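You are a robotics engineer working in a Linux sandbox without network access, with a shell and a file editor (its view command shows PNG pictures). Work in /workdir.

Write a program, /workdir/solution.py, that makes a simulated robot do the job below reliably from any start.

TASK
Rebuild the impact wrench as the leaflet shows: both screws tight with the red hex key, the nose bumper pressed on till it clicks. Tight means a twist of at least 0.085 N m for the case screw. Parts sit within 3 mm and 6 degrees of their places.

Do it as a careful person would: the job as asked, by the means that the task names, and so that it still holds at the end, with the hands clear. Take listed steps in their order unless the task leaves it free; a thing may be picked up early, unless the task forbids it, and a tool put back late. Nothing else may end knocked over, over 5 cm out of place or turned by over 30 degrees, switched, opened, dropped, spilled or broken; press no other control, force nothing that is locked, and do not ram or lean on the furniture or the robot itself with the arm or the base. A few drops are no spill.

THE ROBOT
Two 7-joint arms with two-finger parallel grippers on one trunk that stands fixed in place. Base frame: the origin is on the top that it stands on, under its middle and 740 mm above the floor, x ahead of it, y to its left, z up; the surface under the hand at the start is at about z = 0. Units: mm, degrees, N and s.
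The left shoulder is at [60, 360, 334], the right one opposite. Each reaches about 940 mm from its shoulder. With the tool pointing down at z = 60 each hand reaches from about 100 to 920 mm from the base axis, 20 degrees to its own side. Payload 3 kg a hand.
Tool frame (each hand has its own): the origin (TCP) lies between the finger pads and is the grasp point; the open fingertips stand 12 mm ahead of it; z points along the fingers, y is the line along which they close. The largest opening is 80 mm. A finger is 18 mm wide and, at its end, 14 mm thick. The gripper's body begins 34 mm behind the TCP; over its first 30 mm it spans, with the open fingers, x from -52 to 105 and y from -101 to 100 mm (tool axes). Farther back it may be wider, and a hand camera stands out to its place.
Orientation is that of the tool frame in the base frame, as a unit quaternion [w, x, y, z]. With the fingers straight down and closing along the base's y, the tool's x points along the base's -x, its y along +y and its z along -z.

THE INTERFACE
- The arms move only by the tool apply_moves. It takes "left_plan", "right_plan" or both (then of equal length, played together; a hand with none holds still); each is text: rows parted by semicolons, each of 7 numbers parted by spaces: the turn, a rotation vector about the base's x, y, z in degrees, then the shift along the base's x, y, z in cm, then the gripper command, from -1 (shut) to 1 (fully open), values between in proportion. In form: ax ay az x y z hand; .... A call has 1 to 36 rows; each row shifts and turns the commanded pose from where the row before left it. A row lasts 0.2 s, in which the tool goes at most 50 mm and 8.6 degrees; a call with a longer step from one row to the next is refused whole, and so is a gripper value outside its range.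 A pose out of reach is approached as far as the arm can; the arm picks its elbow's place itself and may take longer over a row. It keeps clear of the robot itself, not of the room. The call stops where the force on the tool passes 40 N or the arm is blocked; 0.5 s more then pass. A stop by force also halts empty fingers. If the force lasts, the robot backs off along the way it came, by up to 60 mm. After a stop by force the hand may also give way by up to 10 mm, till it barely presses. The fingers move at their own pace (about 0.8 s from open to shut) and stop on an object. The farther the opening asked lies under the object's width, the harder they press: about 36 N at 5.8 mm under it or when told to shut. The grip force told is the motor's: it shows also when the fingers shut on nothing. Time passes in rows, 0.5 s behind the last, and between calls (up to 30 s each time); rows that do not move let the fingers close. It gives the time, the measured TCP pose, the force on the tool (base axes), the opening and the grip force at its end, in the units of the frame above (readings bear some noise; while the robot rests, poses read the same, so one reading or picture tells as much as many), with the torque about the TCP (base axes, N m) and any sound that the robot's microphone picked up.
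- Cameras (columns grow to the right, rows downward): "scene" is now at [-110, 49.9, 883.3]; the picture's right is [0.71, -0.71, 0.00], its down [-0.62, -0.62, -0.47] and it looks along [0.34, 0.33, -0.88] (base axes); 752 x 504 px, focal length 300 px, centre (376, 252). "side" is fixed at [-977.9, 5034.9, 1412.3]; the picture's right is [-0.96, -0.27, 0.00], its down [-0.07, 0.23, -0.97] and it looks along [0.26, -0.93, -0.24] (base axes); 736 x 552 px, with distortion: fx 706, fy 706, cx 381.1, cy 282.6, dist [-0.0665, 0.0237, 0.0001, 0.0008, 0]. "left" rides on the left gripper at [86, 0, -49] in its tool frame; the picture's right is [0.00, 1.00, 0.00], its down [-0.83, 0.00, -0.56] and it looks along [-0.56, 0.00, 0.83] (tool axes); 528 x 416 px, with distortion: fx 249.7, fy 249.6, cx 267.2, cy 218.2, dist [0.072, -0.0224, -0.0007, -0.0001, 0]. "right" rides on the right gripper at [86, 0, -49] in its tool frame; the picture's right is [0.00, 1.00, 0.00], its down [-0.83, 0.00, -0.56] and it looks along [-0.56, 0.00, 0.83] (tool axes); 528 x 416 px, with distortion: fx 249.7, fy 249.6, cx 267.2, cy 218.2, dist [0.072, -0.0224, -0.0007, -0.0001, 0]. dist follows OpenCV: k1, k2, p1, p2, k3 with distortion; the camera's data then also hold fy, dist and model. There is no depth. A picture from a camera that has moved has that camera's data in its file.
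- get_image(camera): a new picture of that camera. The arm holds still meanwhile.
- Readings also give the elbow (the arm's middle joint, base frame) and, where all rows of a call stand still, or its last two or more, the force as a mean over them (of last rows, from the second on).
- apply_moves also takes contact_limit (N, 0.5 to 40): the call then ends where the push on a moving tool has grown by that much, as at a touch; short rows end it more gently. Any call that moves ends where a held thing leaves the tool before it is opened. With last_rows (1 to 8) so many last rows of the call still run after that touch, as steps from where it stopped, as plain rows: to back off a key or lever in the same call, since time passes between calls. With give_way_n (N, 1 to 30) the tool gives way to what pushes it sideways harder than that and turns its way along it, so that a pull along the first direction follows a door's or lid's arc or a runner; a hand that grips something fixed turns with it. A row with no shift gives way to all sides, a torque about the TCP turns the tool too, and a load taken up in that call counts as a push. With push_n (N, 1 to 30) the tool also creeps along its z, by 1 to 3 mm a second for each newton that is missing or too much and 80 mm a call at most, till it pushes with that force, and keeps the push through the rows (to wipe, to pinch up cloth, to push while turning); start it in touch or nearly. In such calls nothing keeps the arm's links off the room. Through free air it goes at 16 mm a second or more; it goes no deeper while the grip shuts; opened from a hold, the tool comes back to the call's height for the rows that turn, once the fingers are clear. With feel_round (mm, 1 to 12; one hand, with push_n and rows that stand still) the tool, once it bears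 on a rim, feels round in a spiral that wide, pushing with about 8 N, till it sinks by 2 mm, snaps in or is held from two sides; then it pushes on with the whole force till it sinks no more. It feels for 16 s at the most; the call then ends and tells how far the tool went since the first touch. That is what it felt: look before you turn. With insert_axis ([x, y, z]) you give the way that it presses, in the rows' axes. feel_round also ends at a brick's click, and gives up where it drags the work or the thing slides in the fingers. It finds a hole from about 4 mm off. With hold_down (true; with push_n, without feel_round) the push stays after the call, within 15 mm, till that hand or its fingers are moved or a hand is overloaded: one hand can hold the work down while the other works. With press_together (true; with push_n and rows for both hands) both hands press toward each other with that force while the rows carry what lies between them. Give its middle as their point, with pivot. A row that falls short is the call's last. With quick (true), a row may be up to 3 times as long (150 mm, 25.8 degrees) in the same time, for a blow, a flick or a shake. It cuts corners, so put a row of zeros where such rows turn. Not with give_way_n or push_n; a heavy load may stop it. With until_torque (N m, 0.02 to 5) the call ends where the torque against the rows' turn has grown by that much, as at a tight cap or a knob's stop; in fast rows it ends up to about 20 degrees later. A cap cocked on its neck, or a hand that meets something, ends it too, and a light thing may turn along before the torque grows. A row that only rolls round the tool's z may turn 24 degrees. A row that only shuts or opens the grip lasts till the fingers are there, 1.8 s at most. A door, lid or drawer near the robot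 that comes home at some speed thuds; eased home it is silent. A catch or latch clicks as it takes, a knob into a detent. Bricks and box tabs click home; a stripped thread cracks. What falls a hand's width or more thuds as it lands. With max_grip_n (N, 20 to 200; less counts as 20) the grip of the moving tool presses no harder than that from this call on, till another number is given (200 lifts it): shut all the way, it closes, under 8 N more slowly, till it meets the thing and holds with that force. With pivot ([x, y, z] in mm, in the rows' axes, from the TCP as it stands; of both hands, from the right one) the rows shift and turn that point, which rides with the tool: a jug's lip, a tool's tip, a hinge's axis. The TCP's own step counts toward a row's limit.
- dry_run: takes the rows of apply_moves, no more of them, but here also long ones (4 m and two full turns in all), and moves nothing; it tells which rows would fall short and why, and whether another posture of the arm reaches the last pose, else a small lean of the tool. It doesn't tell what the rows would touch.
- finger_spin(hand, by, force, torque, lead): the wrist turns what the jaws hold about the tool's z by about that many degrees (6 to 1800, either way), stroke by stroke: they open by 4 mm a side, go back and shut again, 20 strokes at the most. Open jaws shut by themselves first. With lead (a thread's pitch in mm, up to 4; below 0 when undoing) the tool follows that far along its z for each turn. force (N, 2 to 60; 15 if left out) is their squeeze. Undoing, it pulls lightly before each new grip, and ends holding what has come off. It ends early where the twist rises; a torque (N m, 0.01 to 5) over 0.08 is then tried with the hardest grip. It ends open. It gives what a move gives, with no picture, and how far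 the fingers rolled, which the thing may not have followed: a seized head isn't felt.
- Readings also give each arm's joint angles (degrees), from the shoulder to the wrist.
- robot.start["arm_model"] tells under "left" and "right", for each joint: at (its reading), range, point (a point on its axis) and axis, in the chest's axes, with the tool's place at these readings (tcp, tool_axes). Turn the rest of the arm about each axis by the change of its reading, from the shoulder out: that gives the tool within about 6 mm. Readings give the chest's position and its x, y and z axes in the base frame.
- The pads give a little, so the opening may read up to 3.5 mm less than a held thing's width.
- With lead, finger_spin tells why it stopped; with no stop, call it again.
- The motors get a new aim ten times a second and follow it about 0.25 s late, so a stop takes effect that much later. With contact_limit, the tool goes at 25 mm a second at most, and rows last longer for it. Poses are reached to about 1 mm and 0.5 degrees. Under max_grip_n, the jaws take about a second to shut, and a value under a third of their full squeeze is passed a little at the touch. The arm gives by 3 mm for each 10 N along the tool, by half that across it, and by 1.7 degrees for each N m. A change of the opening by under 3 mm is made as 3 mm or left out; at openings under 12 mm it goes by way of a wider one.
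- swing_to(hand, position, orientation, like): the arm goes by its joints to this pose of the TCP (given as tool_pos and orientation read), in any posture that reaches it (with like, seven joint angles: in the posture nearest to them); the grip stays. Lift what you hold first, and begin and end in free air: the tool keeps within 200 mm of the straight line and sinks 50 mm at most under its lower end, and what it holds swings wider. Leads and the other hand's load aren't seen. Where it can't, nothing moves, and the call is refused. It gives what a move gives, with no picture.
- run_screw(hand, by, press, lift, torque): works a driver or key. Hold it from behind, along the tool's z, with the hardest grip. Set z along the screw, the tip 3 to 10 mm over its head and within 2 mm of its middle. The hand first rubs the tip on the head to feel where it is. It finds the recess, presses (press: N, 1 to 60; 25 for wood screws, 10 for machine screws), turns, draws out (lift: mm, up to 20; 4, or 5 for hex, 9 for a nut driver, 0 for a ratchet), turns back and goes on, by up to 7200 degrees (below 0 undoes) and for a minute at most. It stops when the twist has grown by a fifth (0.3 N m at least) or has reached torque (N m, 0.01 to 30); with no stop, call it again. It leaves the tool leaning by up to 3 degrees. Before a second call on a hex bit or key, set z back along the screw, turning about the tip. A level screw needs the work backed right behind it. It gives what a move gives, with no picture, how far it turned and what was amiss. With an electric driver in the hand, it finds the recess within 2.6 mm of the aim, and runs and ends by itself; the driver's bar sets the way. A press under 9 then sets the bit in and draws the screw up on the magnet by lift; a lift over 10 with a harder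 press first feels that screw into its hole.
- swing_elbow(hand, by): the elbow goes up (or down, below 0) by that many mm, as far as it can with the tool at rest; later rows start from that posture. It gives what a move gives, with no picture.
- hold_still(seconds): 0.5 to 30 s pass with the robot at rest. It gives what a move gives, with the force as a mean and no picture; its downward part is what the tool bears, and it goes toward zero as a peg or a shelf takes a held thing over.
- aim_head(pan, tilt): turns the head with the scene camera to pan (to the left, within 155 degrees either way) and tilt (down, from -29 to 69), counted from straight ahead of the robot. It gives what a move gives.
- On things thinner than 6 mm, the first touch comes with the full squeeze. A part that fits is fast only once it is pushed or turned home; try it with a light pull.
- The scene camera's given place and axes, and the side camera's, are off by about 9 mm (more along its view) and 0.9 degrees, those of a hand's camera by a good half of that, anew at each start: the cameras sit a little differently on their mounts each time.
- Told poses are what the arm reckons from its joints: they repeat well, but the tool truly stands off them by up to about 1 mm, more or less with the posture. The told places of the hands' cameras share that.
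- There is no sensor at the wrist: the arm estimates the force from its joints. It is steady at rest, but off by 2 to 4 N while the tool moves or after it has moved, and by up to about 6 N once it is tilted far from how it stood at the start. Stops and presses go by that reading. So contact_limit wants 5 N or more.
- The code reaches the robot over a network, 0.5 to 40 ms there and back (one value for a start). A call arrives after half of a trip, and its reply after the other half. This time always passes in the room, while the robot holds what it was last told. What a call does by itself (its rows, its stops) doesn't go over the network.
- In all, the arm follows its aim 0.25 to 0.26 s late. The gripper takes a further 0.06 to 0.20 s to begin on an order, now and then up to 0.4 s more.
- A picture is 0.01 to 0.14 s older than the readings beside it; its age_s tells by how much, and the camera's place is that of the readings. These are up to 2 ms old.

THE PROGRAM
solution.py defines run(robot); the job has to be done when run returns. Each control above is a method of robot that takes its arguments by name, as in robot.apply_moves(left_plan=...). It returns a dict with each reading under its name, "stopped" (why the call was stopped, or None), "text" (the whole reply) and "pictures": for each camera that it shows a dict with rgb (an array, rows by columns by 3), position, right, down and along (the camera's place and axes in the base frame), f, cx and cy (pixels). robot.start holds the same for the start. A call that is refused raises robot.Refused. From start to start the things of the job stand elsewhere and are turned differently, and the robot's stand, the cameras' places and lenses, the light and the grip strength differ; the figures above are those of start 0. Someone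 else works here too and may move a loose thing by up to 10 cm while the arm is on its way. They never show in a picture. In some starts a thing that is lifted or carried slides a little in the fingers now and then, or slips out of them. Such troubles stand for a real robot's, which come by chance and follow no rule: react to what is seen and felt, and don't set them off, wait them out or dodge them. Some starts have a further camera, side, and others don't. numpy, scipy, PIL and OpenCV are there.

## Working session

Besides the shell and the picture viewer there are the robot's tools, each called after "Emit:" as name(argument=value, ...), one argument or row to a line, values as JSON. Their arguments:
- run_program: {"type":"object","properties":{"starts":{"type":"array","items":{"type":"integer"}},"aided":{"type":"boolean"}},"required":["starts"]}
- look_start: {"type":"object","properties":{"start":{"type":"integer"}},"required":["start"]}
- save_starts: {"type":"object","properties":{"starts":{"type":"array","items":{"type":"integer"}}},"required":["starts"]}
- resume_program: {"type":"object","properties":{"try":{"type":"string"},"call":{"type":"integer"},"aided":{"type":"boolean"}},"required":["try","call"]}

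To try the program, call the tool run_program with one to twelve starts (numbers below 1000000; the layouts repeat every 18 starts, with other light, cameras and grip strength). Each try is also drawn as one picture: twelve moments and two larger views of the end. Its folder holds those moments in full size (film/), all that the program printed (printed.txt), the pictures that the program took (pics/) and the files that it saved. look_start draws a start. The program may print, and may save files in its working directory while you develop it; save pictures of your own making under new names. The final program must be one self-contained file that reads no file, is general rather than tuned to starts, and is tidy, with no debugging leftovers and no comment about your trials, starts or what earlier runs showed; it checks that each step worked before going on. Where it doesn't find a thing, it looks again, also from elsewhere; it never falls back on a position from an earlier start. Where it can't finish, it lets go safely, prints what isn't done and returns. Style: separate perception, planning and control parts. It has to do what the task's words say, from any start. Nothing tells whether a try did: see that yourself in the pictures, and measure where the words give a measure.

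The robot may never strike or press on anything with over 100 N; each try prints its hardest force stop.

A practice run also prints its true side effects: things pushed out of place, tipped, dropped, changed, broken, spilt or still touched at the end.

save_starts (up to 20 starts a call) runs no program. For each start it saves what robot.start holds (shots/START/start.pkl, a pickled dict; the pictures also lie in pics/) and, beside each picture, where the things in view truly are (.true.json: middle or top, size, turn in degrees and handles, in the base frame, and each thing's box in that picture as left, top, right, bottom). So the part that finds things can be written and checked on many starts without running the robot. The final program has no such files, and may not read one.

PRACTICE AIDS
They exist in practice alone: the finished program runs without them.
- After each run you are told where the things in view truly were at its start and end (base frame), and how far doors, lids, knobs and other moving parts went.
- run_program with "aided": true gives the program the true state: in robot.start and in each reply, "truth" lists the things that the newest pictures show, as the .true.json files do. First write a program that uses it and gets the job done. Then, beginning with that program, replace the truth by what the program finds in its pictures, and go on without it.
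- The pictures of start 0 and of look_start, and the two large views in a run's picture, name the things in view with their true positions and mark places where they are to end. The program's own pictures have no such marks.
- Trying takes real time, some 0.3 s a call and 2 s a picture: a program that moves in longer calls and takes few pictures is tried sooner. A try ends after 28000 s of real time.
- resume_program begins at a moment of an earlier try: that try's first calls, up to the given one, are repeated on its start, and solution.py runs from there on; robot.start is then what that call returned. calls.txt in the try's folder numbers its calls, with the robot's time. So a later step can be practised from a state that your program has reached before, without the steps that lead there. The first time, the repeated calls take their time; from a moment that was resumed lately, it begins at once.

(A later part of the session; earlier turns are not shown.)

```bash
cd /workdir; cat src/c_eyes.py src/c_vision.py
```

```text
class Eyes:
    """Takes pictures with the hands' cameras, and keeps what is known of the bench up to date."""

    SURE = 0.33

    def __init__(self, link, bench):
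        self.link, self.bench = link, bench
        self.cameras = {"left": Camera(), "right": Camera()}

    def look(self, hand):
        picture = self.link.call("get_image", camera=hand.side)["pictures"][hand.side]
        return View(picture, self.cameras[hand.side], hand.gap)

    @staticmethod
    def pads(view):
        return Sighting(view, pads_shape(view.gap), lambda values: inverse(view.camera_at(values)) @ view.tool)

    def place_camera(self, views):
        """Find where a camera sits from where it shows the finger pads, which are the same in all its views."""
        starts = [(0, 0, depth, 0, 0, roll) for depth in range(-32, 33) for roll in (-1, 0, 1)]
        start = best_overlay(self.pads(steady(views)), starts, square(16, 0.8))
        sightings = [self.pads(view) for view in views]
        fit = fit_edges(sightings, start, (5, 5, 8, 0.3, 0.3, 0.5), np.zeros(6), (4, 3, 2, 1.5, 1.5))
        if fit.match < 0.6:
            raise Trouble("a hand's camera does not show its fingers")
        views[0].source.offset = fit.values

    def true_camera(self, views):
        """Find how a camera is turned from pictures of the plate, taken all round one upright axis."""
        camera, plate = views[0].source, self.bench.plate
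        seen = [measure(view, PLATE, plate, [], 7, (-2, 0, 2))[0] for view in views]

        def place(view, values):
            return inverse(view.camera_at(values)) @ nudged(plate, values[6:])

        sightings = [Sighting(view, PLATE, partial(place, view), view.screens) for view in views]
        sightings.append(self.pads(views[0]))
        sigmas, prior = (5, 5, 8, 0.6, 0.6, 0.6, 5, 5, 0.4, 0.01, 0.01, 2), np.zeros(12)
        start = np.r_[camera.offset, np.mean([where[:3, 3] for where in seen], 0) - plate[:3, 3], 0, 0, 0]
        fit = fit_edges(sightings, start, sigmas, prior, (6, 5, 4, 3, 2, 1.5, 1.5))
        if fit.match < 0.5:
            return False
        camera.offset = fit.values[:6]
        self.bench.fixtures[JIG] = nudged(plate, fit.values[6:] * (1, 1, 0, 0, 0, 1))
        return True

    def find_fixtures(self, views):
        """Find the jig, the rack and the leaflet. Whether all three are known now."""
        for shape, level in ((JIG, PLATE_HEIGHT), (RACK, 0), (LEAFLET, 0)):
            found = [judge(views, shape, guess, [], 12, shape.turns) for guess in likely_poses(views, shape, level, 2)]
            where, merit = max(found, key=lambda entry: entry[1], default=(None, 0))
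            if merit > self.SURE:
                self.bench.fixtures[shape] = where
        return all(shape in self.bench.fixtures for shape in (JIG, RACK, LEAFLET))

    def guesses(self, views, kind, area):
        """The poses at which parts of a kind may stand. One that has been carried may have dropped on a fixture."""
        bench, count = self.bench, COUNTS[kind.part] + 3
        poses = likely_poses(views, kind.shape, kind.level, count, area)
        if kind is WASHER and STAND in bench.fixtures:
            poses = [where for where in poses if apart(where, bench.fixtures[STAND]) < 6]
            poses += likely_poses(views, kind.shape, 0, 2, area)
        if kind in (SCREW, KEY):
            holes = moved(bench.fixtures[RACK], SCREW_HOLES if kind is SCREW else [KEY_HOLE, *SCREW_HOLES])
            return [standing(hole, yaw_of(min(poses, key=lambda where: length(where[:3, 3] - hole))))
                    for hole in holes if poses]
        fixtures = Room(bench.ROBOT_FEET + [column for shape, where in bench.fixtures.items() if shape is not STAND
                                            for column in shape.columns(where)])
        for level in (BOARD_HEIGHT, RACK_HEIGHT) if kind.part in bench.carried else ():
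            poses += [where for where in likely_poses(views, kind.shape, level, count, area)
                      if fixtures.distance(where[:3, 3] - (0, 0, 1)) < 0]
        return [where for where in poses if fixtures.distance(where[:3, 3] + (0, 0, 4)) > 3]

    def is_gone(self, views, thing):
        """Whether the pictures show the place of a thing from above, and show it empty."""
        top = moved(thing.pose, thing.kind.shape.patches[0].inside)
        screens = self.bench.screens(thing.pose, thing)

        def is_clear(eye):
            return not any(shape.hides(moved(inverse(where), top), moved(inverse(where), eye)).any()
                           for shape, where in screens)

        above = [view for view in views if apart(view.camera, thing.pose) < view.camera[2, 3] - top[0, 2]]
        showing = [view for view in above if view.shows(top).all() and is_clear(view.camera[:3, 3])]
        return bool(showing) and paint_share(showing, thing.kind.shape.patches[0].paint, top)[0] < 0.2

    def merit_needed(self, views, kind, where):
        """How sure a find has to be: more so if it is one too many, or in a place that has misled before."""
        if min(length(view.camera[:3, 3] - where[:3, 3]) for view in views) > 520:
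            return 1
        if kind.part not in self.bench.missing():
            return 1 if kind.fallen else 0.5
        doubts = sum(thing.kind is kind and apart(where, thing.pose) < 15 for thing in self.bench.doubted)
        return self.SURE + 0.06 * (kind.fallen + doubts)

    def take_stock(self, views, area=BENCH):
        """Forget the loose parts that are not where they were, and add those that stand in new places.

        Gives the poses at which a part that is still missing may be, the likeliest first.
        """
        bench, found, leads = self.bench, [], []
        bench.things = [thing for thing in bench.things if thing.fitted or not self.is_gone(views, thing)]
        fitted = [thing.kind for thing in bench.fitted()]
        kinds = [kind for kind, count in COUNTS.items() if fitted.count(kind) < count]
        for kind in kinds + [kind for kind in FALLEN if kind.part in bench.carried and kind.part in bench.missing()]:
            for guess in self.guesses(views, kind, area):
                if all(apart(guess, thing.pose) > 8 for thing in bench.things):
                    where, merit = judge(views, kind.shape, guess, bench.screens(guess), kind.span, kind.shape.turns)
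                    found.append((where, merit, kind))
        for where, merit, kind in sorted(found, key=lambda entry: -entry[1]):
            if any(apart(where, thing.pose) < (kind.width + thing.kind.width) / 2 - 2 for thing in bench.things):
                continue
            if merit > self.merit_needed(views, kind, where):
                bench.things.append(Thing(kind, where))
            elif merit > 0.2 and all(apart(where, lead) > 50 for _, lead in leads):
                leads.append((kind.part, where))
        return [where for kind, where in leads if kind in bench.missing()]

    def find(self, hand, thing, others=False):
        """Look where a loose thing is, and at the others round it if asked. Whether it is still there."""
        view, shape = self.look(hand), thing.kind.shape
        turns = shape.turns if thing.kind.fallen else (-5, 0, 5) if thing.kind.period else (0,)
        screens = self.bench.screens(thing.pose, thing)
        where, match = measure(view, shape, thing.pose, screens, thing.kind.span, turns, by_colour=True)
        colour = colour_match([view], shape, where[None, :3, 3], yaw_of(where))[0]
        if match * (0.5 + colour) > 0.38:
            thing.pose = view.trusted(thing.pose, where)
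        else:
            self.bench.doubt(thing)
        if others or thing not in self.bench.things:
            self.take_stock([view], thing.pose[:2, 3] + [[-150], [150]])
        return thing in self.bench.things

    @staticmethod
    def held(view, load, screens=()):
        return Sighting(view, load.kind.shape, lambda values: inverse(view.camera) @ view.tool @ load.place(values),
                        [*view.screens, *screens])

    def correct_grip(self, view, hand):
        """Find how the held thing lies between the fingers: about as it was taken, unless it has slid or swung."""
        load, kind = hand.load, hand.load.kind
        sighting = self.held(view, load, self.bench.screens(view.tool))
        sigmas = (0.5 * kind.creep, 0.4, 1.5, 0.4, kind.creep if kind.swing else 0.3, 1.0 if kind.period else 0.01)
        fit = fit_edges([sighting], load.slide, sigmas, np.zeros(6))
        swings = [(0, 0, 0, 0, swing, 0) for swing in np.arange(-kind.swing, kind.swing + 1, 2)]
        aside = np.arange(-4, 4.1) if kind.swing else (-1, -0.5, 0, 0.5, 1)
        start = best_overlay(sighting, swings, lattice(aside, [0], np.arange(-4 if kind.swing else -1, 9, 0.5)))
        slid = fit_edges([sighting], start, sigmas, start * (bool(kind.swing), 0, 1, 0, 1, 0))
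        if slid.match > max(0.4, fit.match + 0.08) and slid.support > 1.25 * fit.support:
            hand.load = Load(load.thing, load.place(slid.values))
            return slid
        if fit.match > 0.3:
            load.slide = fit.values
        return fit

    def refind_grip(self, views, hand):
        """Find anew how a long thing lies in the fingers, from pictures in which it has different backgrounds."""
        sighting = self.held(steady(views), hand.load)
        shifts, sigmas = lattice(np.arange(-5, 6), [0], np.arange(-4, 10, 0.5)), (1.5, 0.4, 1.5, 1, 2, 1)
        starts = [best_overlay(sighting, [(0, 0, 0, roll, swing, 0) for roll in (-4, -2, 0, 2, 4)], shifts)
                  for swing in range(-20, 21, 2)]
        fit = max((fit_edges([sighting], start, sigmas) for start in [hand.load.slide, *starts]),
                  key=lambda fit: fit.support - length(fit.values[:3]))
        if fit.match > 0.4:
            hand.load = Load(hand.load.thing, hand.load.place(fit.values))
        return fit

    def drift(self, view, landmark, screens):
        """The small move from where a landmark was thought to be to where this view shows it.

        The plate is fixed and was measured about as well before, so it counts half.
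        """
        shape, where = landmark
        others = [(thing.kind.shape, thing.pose) for thing in self.bench.fitted() if thing.kind.shape is not shape]
        seen, match = measure(view, shape, where, screens + others, 4, (-1, 0, 1), 0.7)
        share = 0 if match < 0.3 else 0.5 if shape is PLATE else 1
        return nudged(where, share * np.roll(way_between(where, seen), 3) * (1, 1, 0, 0, 0, 1)) @ inverse(where)

    def aim(self, hand, goal, landmark):
        """The pose of the tool that puts the held thing at its goal."""
        view = self.look(hand)
        self.correct_grip(view, hand)
        if landmark:
            goal = self.drift(view, landmark, [(hand.load.kind.shape, view.tool @ inverse(hand.load.grip))]) @ goal
        return goal @ hand.load.grip

    def seated(self, hand, kind, where):
        """The pose of a part if it is seen near a pose on the motor, upright and fully down, else None."""
        turns = (-8, -4, 0, 4, 8) if kind.period else (0,)
        view, patch = self.look(hand), kind.shape.patches[0]
        seen, match = measure(view, kind.shape, where, self.bench.screens(where), 2.4, turns, 1, 1.5)
        colour = paint_share([view], patch.paint, moved(seen, patch.inside))[0]
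        if match * (1 + colour) > kind.proof and abs(seen[2, 3] - where[2, 3]) < 2.5 and tilt_of(seen) < 5:
            return standing((*seen[:2, 3], where[2, 3]), yaw_of(seen))
        return None

    def follow(self, hand, thing):
        """Look where a fitted part has got to. Whether it is seen."""
        screens = self.bench.screens(thing.pose, thing)
        seen, match = measure(self.look(hand), thing.kind.shape, thing.pose, screens, 6, range(-30, 31, 3), 0.7)
        if match > 0.45:
            thing.pose = standing((*seen[:2, 3], thing.pose[2, 3]), yaw_of(seen))
        return match > 0.45

    def drive(self, hand, where):
        """The pose near a guess at which the anvil's square drive is seen, or None."""
        seen, match = measure(self.look(hand), DRIVE, where, [], 4, DRIVE.turns, 1)
        return seen if match > 0.45 else None


# =============================================================================
# Perception
# =============================================================================

MOUNT = pose((86, 0, -49.3), (0, -34.23, 0)) @ pose(turn=(0, 0, 90))
BENCH = np.array([(0, -560), (760, 680)])


def nudged(where, values):
    """A pose shifted by the first three values, and turned about its origin by the other three."""
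    matrix = pose(where[:3, 3] + values[:3], values[3:6])
    matrix[:3, :3] = matrix[:3, :3] @ where[:3, :3]
    return matrix


class Camera:
    """What has been learnt of a hand's camera: how it sits off its mount, and how it shows the bench's wood."""

    def __init__(self):
        self.offset = np.zeros(6)
        self.wood = None


class View:
    """One picture of a hand's camera, with its lens and the pose of the hand."""

    def __init__(self, picture, source, gap):
        self.source, self.gap = source, gap
        axes = np.array([picture["right"], picture["down"], picture["along"]], float).T
        self.told = pose(picture["position"], Rotation.from_matrix(axes).as_rotvec(degrees=True))
        self.tool = self.told @ inverse(MOUNT)
        self.screens = [(fingers_shape(gap), self.tool)]
        self.focal = np.array([picture["f"], picture.get("fy", picture["f"])], float)
        self.centre = np.array([picture["cx"], picture["cy"]], float)
        self.dist = np.array(picture.get("dist", np.zeros(5)), float)
        self.rgb = np.asarray(picture["rgb"], np.float32)
        self.size = np.array(self.rgb.shape[1::-1])
        slopes = [ndimage.gaussian_filter(self.rgb, (0.8, 0.8, 0), order=order) for order in ((0, 1, 0), (1, 0, 0))]
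        self.slopes = np.concatenate(slopes, 2)
        self.painted = {}

    @property
    def camera(self):
        return self.camera_at(self.source.offset)

    def camera_at(self, offset):
        return self.told @ pose(offset[:3], offset[3:6])

    @cached_property
    def colours(self):
        """Each pixel's redness, yellowness and lightness against the wood of the bench."""
        logs = np.log(cv2.GaussianBlur(self.rgb, (0, 0), 0.7) + 4)
        colours = np.dstack([logs[..., 0] - logs[..., 1], logs[..., 1] - logs[..., 2], logs[..., 1]])
        if self.source.wood is None:
            pixels = self.project(lattice(range(150, 500, 10), range(-450, 550, 10), [0]))
            self.source.wood = np.median(sample(colours, pixels[self.inside(pixels)]), 0)
        colours = colours - self.source.wood
        wooden = length(colours[..., :2]) < 0.05
        return colours - (0, 0, np.median(colours[wooden, 2]) if wooden.mean() > 0.03 else 0)

    @cached_property
    def clear(self):
        """One for the pixels that show something other than the fingers."""
        mask = np.ones(self.rgb.shape[:2], np.uint8)
        for shape, where in self.screens:
            for solid in shape.solids:
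                hull = cv2.convexHull(self.project(moved(where, solid.corners())).astype(np.int32))
                cv2.fillConvexPoly(mask, hull, 0)
        return cv2.erode(mask, np.ones((7, 7)), borderValue=0)

    def cells(self, points):
        """The rows and columns at which points show, or the nearest on the picture's border."""
        return tuple(np.moveaxis(np.clip(self.project(points) + 0.5, 0, self.size - 1).astype(int), -1, 0)[::-1])

    def shows(self, points):
        return self.clear[self.cells(points)] > 0

    def likeness(self, paint, points):
        """How like a paint the picture is where points show, and whether they do show."""
        if paint not in self.painted:
            self.painted[paint] = (paint.likeness(self.colours) * self.clear).astype(np.float32)
        cells = self.cells(points)
        return self.painted[paint][cells], self.clear[cells]

    def pixels(self, points):
        """Where points, given in the camera's frame, show in the picture."""
        depth = np.maximum(points[..., 2], 1.0)
        x, y = points[..., 0] / depth, points[..., 1] / depth
        k1, k2, p1, p2, k3 = self.dist
        r2 = np.minimum(x * x + y * y, 2.5)
        swell = 1 + r2 * (k1 + r2 * (k2 + r2 * k3))
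        bent = [x * swell + 2 * p1 * x * y + p2 * (r2 + 2 * x * x), y * swell + p1 * (r2 + 2 * y * y) + 2 * p2 * x * y]
        return np.stack(bent, -1) * self.focal + self.centre

    def project(self, points):
        return self.pixels(moved(inverse(self.camera), points))

    def inside(self, pixels, margin=4):
        return np.all((pixels >= margin) & (pixels < self.size - margin), -1)

    def trusted(self, old, new):
        """A pose as this view has measured it, but at its old distance if the view is too flat to tell that."""
        ray = new[:3, 3] - self.camera[:3, 3]
        level = ray * (1, 1, 0) / length(ray[:2])
        doubt = np.clip((np.degrees(np.arctan2(length(ray[:2]), -ray[2])) - 52) / 12, 0, 1)
        return shifted(new, doubt * ((old - new)[:3, 3] @ level) * level)

    def contrast(self, pixels, normals):
        """How fast the colour changes across edges at these pixels."""
        slopes = sample(self.slopes, pixels)
        return length(slopes[..., :3] * normals[..., :1] + slopes[..., 3:] * normals[..., 1:])


def steady(views):
    """The last of a camera's views, with only the edges that stay put: those of the fingers and of what they hold."""
    view = copy(views[-1])
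    view.slopes = np.median([each.slopes for each in views], 0)
    return view


def sample(image, pixels):
    """The picture's values at pixels that need not be whole."""
    x = np.clip(pixels[..., 0], 0, image.shape[1] - 1.001)
    y = np.clip(pixels[..., 1], 0, image.shape[0] - 1.001)
    i, j = y.astype(int), x.astype(int)
    u, v = (x - j).astype(np.float32), (y - i).astype(np.float32)
    if image.ndim == 3:
        u, v = u[..., None], v[..., None]
    upper, lower = (image[row, j] * (1 - u) + image[row, j + 1] * u for row in (i, i + 1))
    return upper * (1 - v) + lower * v


@dataclass
class Sighting:
    """A shape in a view. place(values) is its pose in the camera's frame; screens may hide it."""
    view: View
    shape: Shape
    place: object
    screens: list = field(default_factory=list)

    def edges(self, values):
        """The visible edge points in the shape's frame, with their pixels and normals."""
        place = self.place(values)
        points, tangents = self.shape.edges(inverse(place)[:3, 3])
        ahead = moved(place, points)
        pixels = self.view.pixels(ahead)
        run = self.view.pixels(moved(place, points + 0.1 * tangents)) - pixels
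        keep = self.view.inside(pixels) & (ahead[:, 2] > 20)
        keep &= length(run) > 0.03 * self.view.focal[0] / np.maximum(ahead[:, 2], 20)
        for screen, where in self.screens:
            into = inverse(where) @ self.view.camera
            keep &= ~screen.hides(moved(into, ahead), into[:3, 3])
        normals = run[keep, ::-1] * (1, -1) / length(run[keep])[:, None]
        return points[keep], pixels[keep], normals


def nearest_edges(view, pixels, normals, reach):
    """For each pixel, how far along its normal the picture has an edge, and a weight for that edge."""
    steps = np.arange(-reach - 1, reach + 1.01, 0.5)
    across = pixels[:, None] + steps[:, None] * normals[:, None]
    aside = normals[:, None, ::-1] * (0.7, -0.7)
    strength = (view.contrast(across + aside, normals[:, None]) + view.contrast(across - aside, normals[:, None])) / 2
    left, middle, right = strength[:, :-2], strength[:, 1:-1], strength[:, 2:]
    merit = np.where((middle >= left) & (middle > right), middle, 0) * np.exp(-(steps[1:-1] / reach) ** 2)
    rows, best = np.arange(len(pixels)), merit.argmax(1)
    a, b, c = left[rows, best], middle[rows, best], right[rows, best]
    offsets = steps[1:-1][best] + 0.25 * (a - c) / np.minimum(a - 2 * b + c, -1e-6)
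    found = merit[rows, best] > 0
    return np.where(found, offsets, 0), found * b * b / (b * b + 25)


@dataclass
class Fit:
    values: np.ndarray
    match: float
    count: int

    @property
    def support(self):
        """How many more of the edge points lie on edges than would by chance."""
        return (self.match - 0.2) * self.count


def fit_edges(sightings, start, sigmas, prior=None, reaches=(3, 2, 1.5, 1.5)):
    """Adjust the values till the shapes' edges lie on the pictures' edges, within sigmas of the prior."""
    values = np.array(start, float)
    prior = values.copy() if prior is None else np.array(prior, float)
    stiffness = np.diag(1 / np.square(np.array(sigmas, float)))
    for reach in reaches:
        rows, offsets, weights = [], [], []
        for sighting in sightings:
            points, pixels, normals = sighting.edges(values)
            beside = [sighting.view.pixels(moved(sighting.place(values + 0.01 * unit), points))
                      for unit in np.eye(len(values))]
            rows.append((((np.array(beside) - pixels) * normals).sum(-1) / 0.01).T)
            offset, weight = nearest_edges(sighting.view, pixels, normals, reach)
            offsets.append(offset)
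            weights.append(weight)
        rows, offsets, weights = np.concatenate(rows), np.concatenate(offsets), np.concatenate(weights)
        step = np.zeros(len(values))
        for _ in range(4):
            trust = weights / (1 + ((offsets - rows @ step) / (0.35 * reach)) ** 2) / 2.0
            normal = rows.T @ (rows * trust[:, None]) + stiffness
            step = np.linalg.solve(normal, rows.T @ (trust * offsets) + stiffness @ (prior - values))
        values += step
    agree = weights * np.exp(-((offsets - rows @ step) / 1.0) ** 2)
    return Fit(values, float(agree.mean()) if len(agree) else 0.0, len(agree))


def best_overlay(sighting, starts, shifts, liking=1.0):
    """Of all the starting values, each with all the shifts, the one that puts the edges on the most contrast."""
    view, best, most = sighting.view, np.array(starts[0], float), 0
    for values in np.array(starts, float):
        points, _, normals = (column[::2] for column in sighting.edges(values))
        place = sighting.place(values)
        axes = np.array([sighting.place(values + unit)[:3, 3] - place[:3, 3] for unit in np.eye(6)[:3]])
        pixels = view.pixels(moved(place, points) + (shifts @ axes)[:, None])
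        contrast = np.minimum(view.contrast(pixels, normals), 12) * view.inside(pixels, 0)
        merits = liking * contrast.sum(1) / (len(points) + 10)
        if merits.max() > most:
            best, most = np.r_[values[:3] + shifts[merits.argmax()], values[3:]], merits.max()
    return best


def paint_share(views, paint, points):
    """How like a paint the pictures are, on the whole, at each set of points. Also how much of each set shows."""
    total = shown = 0
    for view in views:
        likeness, shows = view.likeness(paint, points)
        total, shown = total + likeness, shown + shows
    seen = shown > 0
    return (total / np.maximum(shown, 1)).sum(-1) / np.maximum(seen.sum(-1), 1), seen.mean(-1)


def colour_match(views, shape, spots, yaw):
    """How well the pictures' colours agree with a shape that stands at each of the spots, from 0 to 1."""
    match, turn = 0, standing((0, 0, 0), yaw)
    for patch in shape.patches:
        inside, seen = paint_share(views, patch.paint, spots[:, None] + moved(turn, patch.inside))
        outside, _ = paint_share(views, patch.paint, spots[:, None] + moved(turn, patch.outside))
        match += (inside - outside) * np.minimum(1, 1.5 * seen) / len(shape.patches)
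    return match


def likely_poses(views, shape, level, count, area=BENCH):
    """The upright poses on a level at which the pictures' colours are most like a shape's."""
    spots = lattice(*(np.arange(low, high, shape.step) for low, high in area.T), [level])
    first = shape.patches[0]
    spots = spots[paint_share(views, first.paint, spots[:, None] + first.inside[:1])[0] > 0.25]
    if not len(spots):
        return []
    matches = np.array([colour_match(views, shape, spots, yaw) for yaw in shape.yaws])
    yaws, matches = np.array(shape.yaws)[matches.argmax(0)], matches.max(0)
    poses = []
    while len(poses) < count and matches.max() > 0.2:
        best = matches.argmax()
        poses.append(standing(spots[best], yaws[best]))
        matches[length(spots - spots[best]) < max(15, 0.8 * shape.reach)] = 0
    return poses


def square(half, step):
    """Level shifts that cover a square."""
    ticks = np.arange(-half, half + 0.01, step)
    return lattice(ticks, ticks, [0])


def measure(view, shape, guess, screens, span, turns=(0,), rise=0.01, tilt=0.01, by_colour=False):
    """The pose near a guess at which a shape fits a picture best, and how well its edges match there.

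    It is looked for within span sideways, at each of the turns; rise and tilt tell how far else it may be off.
    Turns that go all round are tried a sector at a time.
    """
    def liking(shifts, turn):
        colours = by_colour and colour_match([view], shape, guess[:3, 3] + shifts, yaw_of(guess) + turn)
        return 0.3 + np.maximum(0, colours)

    shifts, spin, fits = square(span, max(0.8, span / 10)), 5 if len(shape.turns) > 1 else 0.01, []
    sectors = [list(some) for _, some in groupby(turns, lambda turn: np.ptp(turns) > 180 and round(turn / 45))]
    screens = view.screens + screens
    for look, some in product(shape.looks, sectors):
        sighting = Sighting(view, look, lambda values: inverse(view.camera) @ nudged(guess, values), screens)
        start = best_overlay(sighting, [(0, 0, 0, 0, 0, turn) for turn in some], shifts, liking(shifts, np.mean(some)))
        fits.append(fit_edges([sighting], start, (span, span, rise, tilt, tilt, spin), np.r_[np.zeros(5), start[5]]))
    fit = max(fits, key=lambda fit: fit.support * liking(fit.values[None, :3], fit.values[5]))
    return nudged(guess, fit.values), fit.match * min(1, fit.count / 25)


def judge(views, shape, guess, screens, span, turns):
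    """The pose near a guess at which a shape stands, and how sure that is by edges and colours, from 0 to 1."""
    top = moved(guess, shape.patches[0].inside)
    showing = sorted(views, key=lambda view: length(view.camera[:3, 3] - top[0]) + 500 * (1 - view.shows(top).mean()))
    fits = [measure(view, shape, guess, screens, span, turns, by_colour=True) for view in showing[:2] if shape.curves]
    where, match = max(fits, key=lambda fit: fit[1], default=(guess, 0.6))
    return where, match * colour_match(views, shape, where[None, :3, 3], yaw_of(where))[0]
```

```bash
cd /workdir; cat src/e_ctrl.py; cat dev/pre.py dev/rs6.py dev/rs7.py; grep -n "KEY" src/b_parts.py src/d_plan.py
```

```text
# =============================================================================
# Control
# =============================================================================

class Link:
    """The robot, with its newest readings."""

    def __init__(self, robot):
        self.robot = robot
        self.readings = dict(robot.start)
        self.sounds = []

    @property
    def clicked(self):
        return any("snap" in sound or "click" in sound for sound in self.sounds)

    def call(self, name, **arguments):
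        try:
            reply = getattr(self.robot, name)(**arguments)
        except self.robot.Refused as refusal:
            raise Refusal(f"{name} was refused: {refusal}") from refusal
        self.readings.update(reply)
        self.sounds += [reply["heard"]] if reply.get("heard") else []
        return reply


class Hand:
    """The moves of one arm and its gripper."""

    def __init__(self, link, side):
        self.link, self.side = link, side
        self.kinematics = Kinematics(link.readings["arm_model"][side], link.readings["chest position"])
        self.planner = ArmPlanner(self.kinematics)
        self.opening = self.gap
        self.load = None
        self.aimed = self.pose

    def reading(self, name):
        return np.array(self.link.readings[f"{self.side}_{name}"], float)

    @property
    def pose(self):
        w, x, y, z = self.reading("orientation")
        return pose(self.reading("tool_pos"), Rotation.from_quat([x, y, z, w]).as_rotvec(degrees=True))

    @property
    def joints(self):
        return self.reading("joint angles")

    @property
    def gap(self):
        return float(self.reading("finger_gap"))

    @property
    def held_pose(self):
        return self.pose @ inverse(self.load.grip)

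    def call(self, name, **arguments):
        """Make a move, and make sure afterwards that what was held is still there."""
        reply = self.link.call(name, **arguments)
        if self.load and (self.gap < max(2, self.load.kind.width - 5) or "left the tool" in (reply["stopped"] or "")):
            load, self.load = self.load, None
            self.set_fingers(load.kind.release)
            raise Gone(load.kind, self.pose)
        return reply

    def shut_on(self, thing):
        """Shut the fingers on a thing. Whether they hold it."""
        self.set_fingers(0)
        if not -4.5 < self.gap - thing.kind.width < 2 or self.gap < 2:
            self.set_fingers(thing.kind.opening)
            return False
        self.load = Load(thing, inverse(settled(thing, self.pose)))
        return True

    def plan(self, rows):
        """The argument that plays rows of (turn, shift) with the present grip."""
        grip = np.clip(self.opening / 40 - 1, -1, 1)
        text = "; ".join(" ".join(f"{value:.4f}" for value in (*row[:3], *row[3:] / 10, grip)) for row in rows)
        return {f"{self.side}_plan": text}

    def play(self, rows, **options):
        rows = np.array(rows, float).reshape(-1, 6)
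        for first in range(0, len(rows), 36):
            reply = self.call("apply_moves", **self.plan(rows[first:first + 36]), **options)
            if reply["stopped"]:
                break
        return reply

    def rows_through(self, targets, step):
        """Rows shift the arm's aim. After a free move that lies nearer to the last target than the reading does."""
        rows, start = [], self.pose
        miss = way_between(start, self.aimed)
        if length(miss[:3]) < 1 and length(miss[3:]) < 1.5:
            start = nudged(start, 0.6 * np.roll(miss, 3))
        for target, stride in zip(targets, np.broadcast_to(step, len(targets))):
            way = way_between(start, target)
            count = int(max(1, np.ceil(length(way[:3]) / 8), np.ceil(length(way[3:]) / stride)))
            rows += [way / count] * count
            start = target
        return rows

    def glide(self, *targets, step=20.0, **options):
        """Move in straight lines through poses, step mm a row; each leg may have its own step."""
        rows, self.aimed = self.rows_through(targets, step), targets[-1]
        return self.play(rows, **options)

    def settle(self, target):
        """Take out the error that is left at the end of a move, if it is more than the arm's usual one."""
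        miss = way_between(self.pose, target)
        if length(miss[:3]) > 0.8 or length(miss[3:]) > 1.1:
            self.glide(target)

    def can_glide(self, *targets):
        rows = np.array(self.rows_through(targets, 40))
        rows = [some.sum(0) for some in np.array_split(rows, min(36, len(rows)))]
        reply = self.link.call("dry_run", **self.plan(rows))
        return "would fall short" not in reply["text"]

    def swing(self, joints, tool=None):
        """Go to a posture joint by joint, in pieces that keep near a straight line."""
        start, end = self.pose, self.kinematics.tool(joints) if tool is None else tool
        half = (self.joints + joints) / 2
        middle, small = self.kinematics.tool(half)[:3, 3], np.abs(joints - self.joints).max() < 20
        if small or (length(middle - (start + end)[:3, 3] / 2) < 130 and middle[2] > min(start[2, 3], end[2, 3]) - 30):
            x, y, z, w = Rotation.from_matrix(end[:3, :3]).as_quat()
            try:
                reply = self.call("swing_to", hand=self.side, position=end[:3, 3].tolist(),
                                  orientation=[float(v) for v in (w, x, y, z)], like=[float(q) for q in joints])
                if reply["stopped"]:
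                    raise Trouble(f"the {self.side} arm was stopped: {reply['stopped']}")
                return
            except Refusal:
                if small:
                    self.planner.barred.append(joints)
                    raise
        self.swing(half)
        self.swing(joints, tool)

    def set_fingers(self, opening, **options):
        self.opening = opening
        return self.play(np.zeros((2, 6)), **options)
for f in ('src/a_head.py','src/b_shapes.py','src/b_parts.py','src/c_vision.py','src/c_eyes.py','src/d_plan.py','dev/vis.py'): exec(open('/workdir/'+f).read())
KINDS={k.name:k for k in COUNTS}
def tpose(t): return standing((*t['centre'][:2],t['foot_top_z'][0]),t['yaw'] if KINDS[t['name']].period else 0)
def truths(V):
    T={}
    for v in V:
        for t in v.d.get('truth',[]):
            if not any(length(np.subtract(t['centre'],o['centre']))<5 for o in T.setdefault(t['name'],[])): T[t['name']].append(t)
    return T
exec(open('/workdir/dev/vis2.py').read())
KINDS.update({k.name:k for k in FALLEN[::-1]})
exec(open('/workdir/src/a_head.py').read())
import glob,pickle,re,sys
np.set_printoptions(precision=1,suppress=True,linewidth=170)
def tool(d,s):
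    w,x,y,z=d[s+'_orientation']; return pose(d[s+'_tool_pos'],Rotation.from_quat([x,y,z,w]).as_rotvec(degrees=True))
out=[]
for run in sorted(glob.glob('/workdir/runs/05[45]_*')+glob.glob('/workdir/runs/067_*')):
    L=open(run+'/log.txt').read().split('\n'); pk={int(f.split('/')[-1][:4]):f for f in glob.glob(run+'/*.pkl')}; grasp=0
    for l in L:
        if '> grasp key' in l: grasp+=1
        m=re.search(r'#(\d+) run_s (\w) <(\S+) (\S+) (\S+) ',l)
        if not m: continue
        n=int(m[1]); nx=min([k for k in pk if k>n],default=None); pv=max(k for k in pk if k<n)
        if nx is None or nx>n+6: continue
        d=pickle.load(open(pk[nx],'rb')); p=pickle.load(open(pk[pv],'rb')); s='left' if m[2]=='l' else 'right'
        if s not in d['held']: continue
        end=tool(d,s); end[:3,3]=[float(m[i]) for i in (3,4,5)]
        y0=round(d['fixtures']['JIG'][1,3]/50)*50; sc=np.array([285,y0+41*np.sign(tool(p,s)[1,3]-y0),136.])
        t=re.search(r'turned: (\S+)',l); why=l.split('stopped: ')[1][:32] if 'stopped: ' in l else ''
        out.append(dict(run=run[-12:],n=n,grasp=grasp,s=s,end=end,aim=tool(p,s),grip=d['held'][s][1],sc=sc,turned=float(t[1]) if t else -1,why=why,pk=pk[pv],nx=pk[nx]))
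pickle.dump(out,open('/workdir/dev/rs6.pkl','wb'))
exec(open('/workdir/src/a_head.py').read())
import pickle,sys
np.set_printoptions(precision=1,suppress=True,linewidth=170)
O=pickle.load(open('/workdir/dev/rs6.pkl','rb')); print(len(O))
last=None
for o in O:
    if not any(a in o['run'] for a in sys.argv[1:]): continue
    if last!=(o['run'],o['grasp']): print('--',o['run'],o['grasp'],o['s']); last=(o['run'],o['grasp'])
    est=inverse(o['grip'])[:3,3]
    sc=o['sc'].copy(); sc[2]=(o['end']@inverse(o['grip']))[2,3]
    true=moved(inverse(o['end']),sc)
    print(o['n'],'yaw%4.0f'%yaw_of(o['aim']),'est %5.1f %5.1f %5.1f'%tuple(est),' screw-in-tool %5.1f %5.1f'%tuple(true[:2]),'endyaw%4.0f'%yaw_of(o['end']),'z%.1f'%o['end'][2,3],'%4.0f'%o['turned'],o['why'][4:28])
src/b_parts.py:23:KEY_HOLE, SCREW_HOLES = (0, 0, 4), ((0, 75, 4), (0, 125, 4))
src/b_parts.py:125:    edges = border(block, 46) + [circle(4, 46, hole[:2]) for hole in (KEY_HOLE, *SCREW_HOLES)]
src/b_parts.py:211:KEY = Kind("red hex key", key_shape(), 15, 98, 180, level=4, sunk=42, turns=(0, 180), swing=10, creep=3)
src/b_parts.py:215:COUNTS = {GEAR: 3, SPINDLE: 1, SEAT: 1, SPRING: 1, HAMMER: 1, ANVIL: 1, WASHER: 1, CASE: 1, SCREW: 2, KEY: 1, BUMPER: 1}
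src/b_parts.py:236:    whole = partial(Shape, [*KEY.shape.solids, neck], edges, [*KEY.shape.flanks, neck])
src/b_parts.py:243:    return [fallen(KEY, 6, 1, Fallen(whole(flat), 90, 90, (0, 0, 65)), ASKEW),
src/b_parts.py:244:            fallen(KEY, 15, 60, Fallen(whole(propped), 69.5, 0, (-27, 0, 107))),
src/b_parts.py:245:            fallen(KEY, 6, 80, Fallen(whole(headlong), 180, 90, (0, 0, 0), turns=range(-8, 9, 2)))]
src/d_plan.py:660:        for lean in sorted(leans, key=lambda lean: -room.distance(tips[0] + KEY.height * lean[:3, 2], 200))[:4]:
src/d_plan.py:661:            shafts = tips[:, None] + np.arange(0, KEY.floor, 5)[:, None] * lean[:3, 2]
src/d_plan.py:680:        for hole in (KEY_HOLE, *SCREW_HOLES) if thing.kind in (KEY, SCREW) else ():
src/d_plan.py:681:            seat = replace(KEY_HOME, pose=standing(hole, yaw_of(thing.pose) - yaw_of(rack)), period=period)
src/d_plan.py:690:        for seat in holes if thing.kind in (KEY, SCREW) else self.free_places(hand.side, thing):
src/d_plan.py:816:KEY_HOME = Seat(standing(KEY_HOLE), KEY.sunk, 75, 360, base=RACK)
src/d_plan.py:817:SPARE_HOLES = [replace(KEY_HOME, pose=standing(hole, yaw)) for hole in SCREW_HOLES for yaw in range(0, 360, 30)]
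```

```bash
cd /workdir; sed -n 100,299p src/b_parts.py
```

```text
        edges += [circle(middle, -0.2, arc=(side + spread, side + 180 - spread)), circle(3.75, 0, hole[:2]),
                  circle(ear, -0.2, hole[:2], (side - spread, side + spread))]
        edges += [line(middle * heading(angle) - (0, 0, 0.2), hole + ear * heading(angle) - (0, 0, 0.2))
                  for angle in (side - spread, side + spread)]
    return Shape(solids, edges, turns=(-1, 0, 1))


def jig_shape():
    """The wrench's motor, grip and battery, clamped on their board, in the frame of the plate."""
    board = rectangle(110, 60, (60, 0))
    solids = [Prism(board, -70, -58), Tube(32, -58, -8), Prism(rectangle(56, 18, (78, 0)), -58, -21),
              Prism(rectangle(13, 8, (55, 0)), -58, -13), Prism(rectangle(13, 30, (145.5, 0)), -58, -8),
              Prism(rectangle(3, 23, (103, 0)), -58, -16), Prism(rectangle(3, 45, (103, 0)), -58, -52)]
    patches = [Patch(STEEL, rings((22, 0), (29, 0)), np.r_[rings((56, 0)), lattice([-41], [-15, 0, 15], [0])]),
               Patch(PURPLE, lattice([140, 151], [-22, 0, 22], [-8]), lattice([145], [-44, 44], [-8]))]
    edges = PLATE.curves + border(board, -58)
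    return Shape(solids + PLATE.solids, edges, [], patches, range(0, 360, 8), range(-8, 9, 2))


def rack_shape():
    """The block that holds the key and the screws, in the frame of the key's hole."""
    block = rectangle(18, 85, (0, 60))
    patches = [Patch(TEAL, lattice([11, -11], [10, -18, 40, 100, 138], [46]),
                     np.r_[lattice([-32, 32], [-10, 60, 130], [46]), lattice([-8, 8], [-37, 157], [46])]),
               Patch(RED, rings((2, 116), count=4), lattice([0], [120], [116]))]
    edges = border(block, 46) + [circle(4, 46, hole[:2]) for hole in (KEY_HOLE, *SCREW_HOLES)]
    return Shape([Prism(block, 0, 46), Prism(rectangle(12, 107, (0, 60)), 0, 6)], edges, [], patches,
                 range(0, 360, 6), range(-4, 5, 2))


def leaflet_shape():
    """The leaflet leans back from its foot; its frame is at the middle of that edge."""
    lean = np.array([[1, 0, 0], [0, 1, 0], [0.51, 0, 1]])
    across = [0, -200, -150, -100, -50, 50, 100, 150, 200]
    patches = [Patch(PAPER, lattice([0], across, [8, 20]) @ lean, lattice([-10, -22], across, [0])),
               Patch(PAPER, *(lattice([0], [-half, half], [8, 30, 60]) @ lean for half in (202, 222)))]
    steps = [Prism(rectangle(96.5 - 8.5 * step, 210, (96.5 + 8.5 * step, 0)), 0, 33.2 * (step + 1))
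             for step in range(8)]
    return Shape(steps, patches=patches, yaws=range(-30, 31, 2))


def pads_shape(gap):
    """The edges of the black finger pads that the hand's camera sees, in the tool frame."""
    runs = [((8.1, 2.5, 9.9), (8.1, 9, 9.9), 9), ((8.1, 9.7, 9), (8.1, 9.7, -5), 12),
            ((6, 8.1, -6), (-7, 8.1, -6), 12), ((-8.1, 1.5, -6), (-8.1, 7.5, -6), 8)]
    edges = [line(*(np.add(end, (0, gap / 2, 0)) * (1, side, 1) for end in ends), count)
             for *ends, count in runs for side in (1, -1)]
    return Shape([Tube(1, -100, -99)], edges)


def fingers_shape(gap):
    """What the fingers hide from the hand's camera, in the tool frame."""
    pieces = [(9, 0, 12, -10, 11), (10, 2, 18, -18, 8), (10, 6, 28, -28, -8), (10, 12, 40, -45, -20)]
    return Shape([Prism(rectangle(half_x, (outer - inner) / 2, (0, side * (gap + inner + outer) / 2)), low, high)
                  for half_x, inner, outer, low, high in pieces for side in (1, -1)])


PLATE = plate_shape()
JIG, RACK, LEAFLET, DRIVE = jig_shape(), rack_shape(), leaflet_shape(), drive_shape()
STAND = Shape([Tube(14, 0, 15), Prism(rectangle(12, 34), 0, 5)])


@dataclass(eq=False)
class Kind:
    """A kind of loose part. Its frame is at the middle of its foot."""
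    name: str
    shape: Shape
    width: float            # across the place where it is gripped
    floor: float            # how far above its foot the fingertips stay
    period: float = 0       # the turn after which it looks the same; 0 if it is round
    level: float = 0        # the height of its foot where it waits
    sunk: float = 0         # how deep it stands in its holder there
    turns: tuple = ()       # the only bearings from which it can be gripped, if there are such
    swing: float = 0        # how far it may swing between the pads
    hold: float = 0         # how far along its x it is gripped
    slide: float = 0        # how far off the middle of the pads it is best held
    creep: float = 1        # how readily it shifts between the pads in use
    proof: float = 0.76     # how well a picture has to match it to show that its seat is not empty
    part: "Kind" = None     # for a part that has fallen over, its kind when it is upright
    handy: bool = False     # whether one hand is enough to stand it up again

    def __post_init__(self):
        self.fallen, self.part = self.part is not None, self.part or self
        self.height = self.shape.corners[:, 2].max()
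        self.reach = self.shape.reach
        self.span = max(8, self.height / 4) if self.fallen else 5
        self.opening, self.release = self.width + (28 if len(self.turns) > 2 else 16), self.width + 8
        self.close_look = max(40, self.height + 12 - self.floor, self.sunk + 5)
        self.hovers = (max(120 - self.floor - self.level, self.close_look + 25), self.close_look + 25,
                       max(self.close_look, self.sunk + 20))


GEAR = Kind("planet gear",
            turned([Tube(7.8, 0, 9.7, 2.9)], [(2.5, 9.8), (7.55, 10.1)], BRASS, [(5, 9.5)], [(15, 5)]), 16.3, 1.5)
SPINDLE = Kind("ring gear spindle",
               turned([Tube(26.9, 0, 16.2), Tube(6.9, 16, 60.5), Tube(3.8, 60, 67.8)],
                      [(26.9, 16.2), (26.8, 1), (2.75, 68)],
                      SLATE, [(13, 16), (22, 16)], [(36, 8)], [Tube(6.8, 16, 60)]), 13.9, 36, swing=10)
SEAT = Kind("spring seat",
            turned([Tube(17.9, 0, 2.7), Tube(10.4, 2.7, 12, 7.4)], [(17.85, 2.6), (10.3, 12.3), (7.2, 11.8)],
                   STEEL, [(14.5, 3), (9, 12)], [(25, 2)]), 21.4, 5)
SPRING = Kind("hammer spring",
              turned([Tube(16.1, 0, 20.4, 13)], [(15.95, 20.4), (12.85, 20.3), (16, 3.15)],
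                     BLUE, [(14.5, 19), (14.5, 10)], [(25, 10)], [Tube(16, 2, 19)]), 33, 8)
HAMMER = Kind("striking hammer", hammer_shape(), 52, 3, 180)
ANVIL = Kind("square drive anvil", anvil_shape(), 18.4, 14, 180, swing=10)
WASHER = Kind("thrust washer",
              turned([Tube(17.8, 0, 3, 10.2)], [(17.7, 3.3), (10.2, 3.5)], ORANGE, [(14, 3)], [(24, 3), (4, 3)]),
              36, -3.5, level=12, sunk=4, swing=66)
CASE = Kind("hammer case", case_shape(), 32, 80.5, 180, swing=10)
SCREW = Kind("case screw", screw_shape(), 10, 63, level=4, sunk=42, swing=14, slide=3, proof=0.9)
KEY = Kind("red hex key", key_shape(), 15, 98, 180, level=4, sunk=42, turns=(0, 180), swing=10, creep=3)
BUMPER = Kind("nose bumper",
              turned([Tube(21.3, 0, 11.6, 16.4)], [(21.35, 11.6), (16.1, 12), (21.2, 1.8)],
                     BLACK, [(19, 11), (19, 3)], [(29, 6), (5, 3)], [Tube(21, 0, 11)]), 43, 1.5)
COUNTS = {GEAR: 3, SPINDLE: 1, SEAT: 1, SPRING: 1, HAMMER: 1, ANVIL: 1, WASHER: 1, CASE: 1, SCREW: 2, KEY: 1, BUMPER: 1}


def fallen(part, width, floor, shape, turns=(0, 180), handy=False):
    """The kind of a part as it lies after a fall."""
    return Kind(f"fallen {part.name}", shape, width, floor, 360 * bool(turns), turns=turns, part=part, handy=handy)


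def fallen_screw():
    patch = Patch(BLACK, lattice([0], [0], [36, 3, 14, 25, 47, 58, 69]),
                  np.r_[lattice([0], [-9, 9], [10, 35, 60]), lattice([0], [0], [-7, 79])])
    whole = Shape(SCREW.shape.solids, SCREW.shape.curves, SCREW.shape.flanks, [patch])
    return fallen(SCREW, 6, 0.7, Fallen(whole, 88.3, 0, (0, 0, 36), turns=(-3, 0, 3, 177, 180, 183)), ASKEW)


def fallen_keys():
    """The key lies flat, is propped on one end of its handle, or stands on its handle."""
    neck = Tube(5.6, 83, 96)
    edges = [line((-31, y, z), (31, y, z), 20) for y in (6, -6) for z in (97, 115)] + [circle(2.6, 0.2, count=16)]
    edges += [line((x, y, 101), (x, y, 112)) for x in (37.4, -37.4) for y in (7.1, -7.1)] + [circle(4.5, 82, count=16)]
    edges += [line((x, -4, z), (x, 4, z)) for x in (37.4, -37.4) for z in (98.5, 114.5)]
    whole = partial(Shape, [*KEY.shape.solids, neck], edges, [*KEY.shape.flanks, neck])
    flat = [Patch(DULL, lattice([0], [0], [65, 10, 25, 45, 78]), lattice([-10, 10], [0], [20, 45, 70])),
            Patch(RED, lattice([0, -15, 15, -32, 32], [0], [107]), lattice([-25, 25], [0], [88, 125]))]
    propped = [Patch(RED, lattice([-27, -34, -15, 0, 15], [0], [107]), lattice([-34], [-25, 25], [107])),
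               Patch(DULL, lattice([0], [0], [10, 25, 40, 55]), lattice([0], [-10, 10], [15, 45]))]
    headlong = [Patch(RED, np.r_[lattice([0], [5], [100]), lattice([-33, -20, 20, 33], [-3, 3], [101])],
                      lattice([-32, 32], [-14, 14], [105]))]
    return [fallen(KEY, 6, 1, Fallen(whole(flat), 90, 90, (0, 0, 65)), ASKEW),
            fallen(KEY, 15, 60, Fallen(whole(propped), 69.5, 0, (-27, 0, 107))),
            fallen(KEY, 6, 80, Fallen(whole(headlong), 180, 90, (0, 0, 0), turns=range(-8, 9, 2)))]


def fallen_spindle():
    solids = SPINDLE.shape.solids
    patch = Patch(GREY, np.r_[lattice([0, -18], [0, -18, 18], [8]), lattice([0], [0], [40, 50, 60])],
                  np.r_[lattice([0], [-35, 35], [8]), lattice([0], [-16, 16], [45, 60])])
    whole = Shape(solids, [circle(26.9, 16.2), circle(26.9, 0), circle(3.8, 67.8)], solids[:2], [patch])
    return fallen(SPINDLE, 54, 14, Fallen(whole, 115, 0, (0, 0, 8)))


def fallen_anvil():
    patch = Patch(BLACK, np.r_[lattice([0], [0], [20, 10, 30, 42]), lattice([0], [-20, -13, 13, 20], [4])],
                  np.r_[lattice([0], [-18, 18], [20, 30, 42]), lattice([0], [0], [-9, 57])])
    edges = ANVIL.shape.curves + uprights(rectangle(5.5, 23.6), 0, 7.3)
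    whole = Shape(ANVIL.shape.solids, edges, ANVIL.shape.flanks, [patch])
    shape = Fallen(whole, 93.6, 0, (0, 0, 24), range(0, 360, 6), range(-12, 13, 4), (-13, -6.5, 6.5, 13))
    return fallen(ANVIL, ANVIL.width, 1, shape, handy=True)


def fallen_case():
    """The case can roll till one of its ears meets the bench, so only its round edges count."""
    patch = Patch(GREY, np.r_[lattice([0], [0], [45, 5, 88]), lattice([-26, 26], [0], [6, 70])],
                  np.r_[lattice([-32, 32], [0], [92]), lattice([-20, 20], [0], [-22]), lattice([0], [0], [112])])
    whole = Shape(CASE.shape.solids, CASE.shape.curves[:6], [Tube(31, 2, 72), Tube(16, 78, 90)], [patch])
    shape = Fallen(whole, 90, 90, (0, 0, 45), range(0, 360, 15), range(0, 360, 6))
    return replace(fallen(CASE, CASE.width, 19, shape, handy=True), hold=44.5)


def on_its_rim(part, paint, radius, height, bore):
    """A round part that stands like a wheel."""
    tube, inner, outer = Tube(radius, 0, height, bore), 0.82 * radius, radius + 5.5
    inside = np.r_[lattice([-inner], [0], [height / 2]), lattice([0], [-inner, inner], [height / 2]),
                   lattice([-0.6 * radius], [-0.6 * radius, 0.6 * radius], [0.3 * height, 0.7 * height])]
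    outside = np.r_[lattice([0], [-outer, outer], [0.2 * height, 0.8 * height]),
                    lattice([-inner], [0], [-0.6 * radius, height + 0.6 * radius])]
    edges = [circle(rim, z) for rim in (radius, bore) for z in (0, height)]
    whole = Shape([tube], edges, [tube], [Patch(paint, inside, outside)])
    shape = Fallen(whole, 90, 0, (0, 0, height / 2), range(0, 180, 15), range(-30, 31, 6))
    return fallen(part, part.width, max(1, radius - 8.7), shape, handy=True)


def upside_down(part, radius, floor):
    """A steel part that shows the flat underside of its widest tube."""
    patch = Patch(GREY, rings((10, 0), (radius - 3, 0)), rings((radius + 8, 0)))
    whole = Shape(part.shape.solids, [circle(radius, 0.6), circle(7.4, 0.4)], part.shape.flanks, [patch])
    return fallen(part, 2 * radius, floor, Fallen(whole, 180, 0, (0, 0, 0), (0,), (0,)), ())


# The fingers turn a thin rod into line as they shut, so it can also be gripped askew.
ASKEW = (0, 180, 22, -22, 158, -158, 45, -45, 135, -135)
FALLEN = [fallen_screw(), *fallen_keys(), fallen_spindle(), fallen_anvil(), fallen_case(),
          on_its_rim(GEAR, BRASS, 7.95, 10, 2.6), on_its_rim(SPRING, BLUE, 15.9, 20.4, 13),
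          on_its_rim(HAMMER, GREY, 25.8, 20, 7.4), on_its_rim(BUMPER, BLACK, 21.3, 11.8, 16.2),
          upside_down(HAMMER, 25.8, 13), upside_down(SEAT, 17.9, 4)]
```

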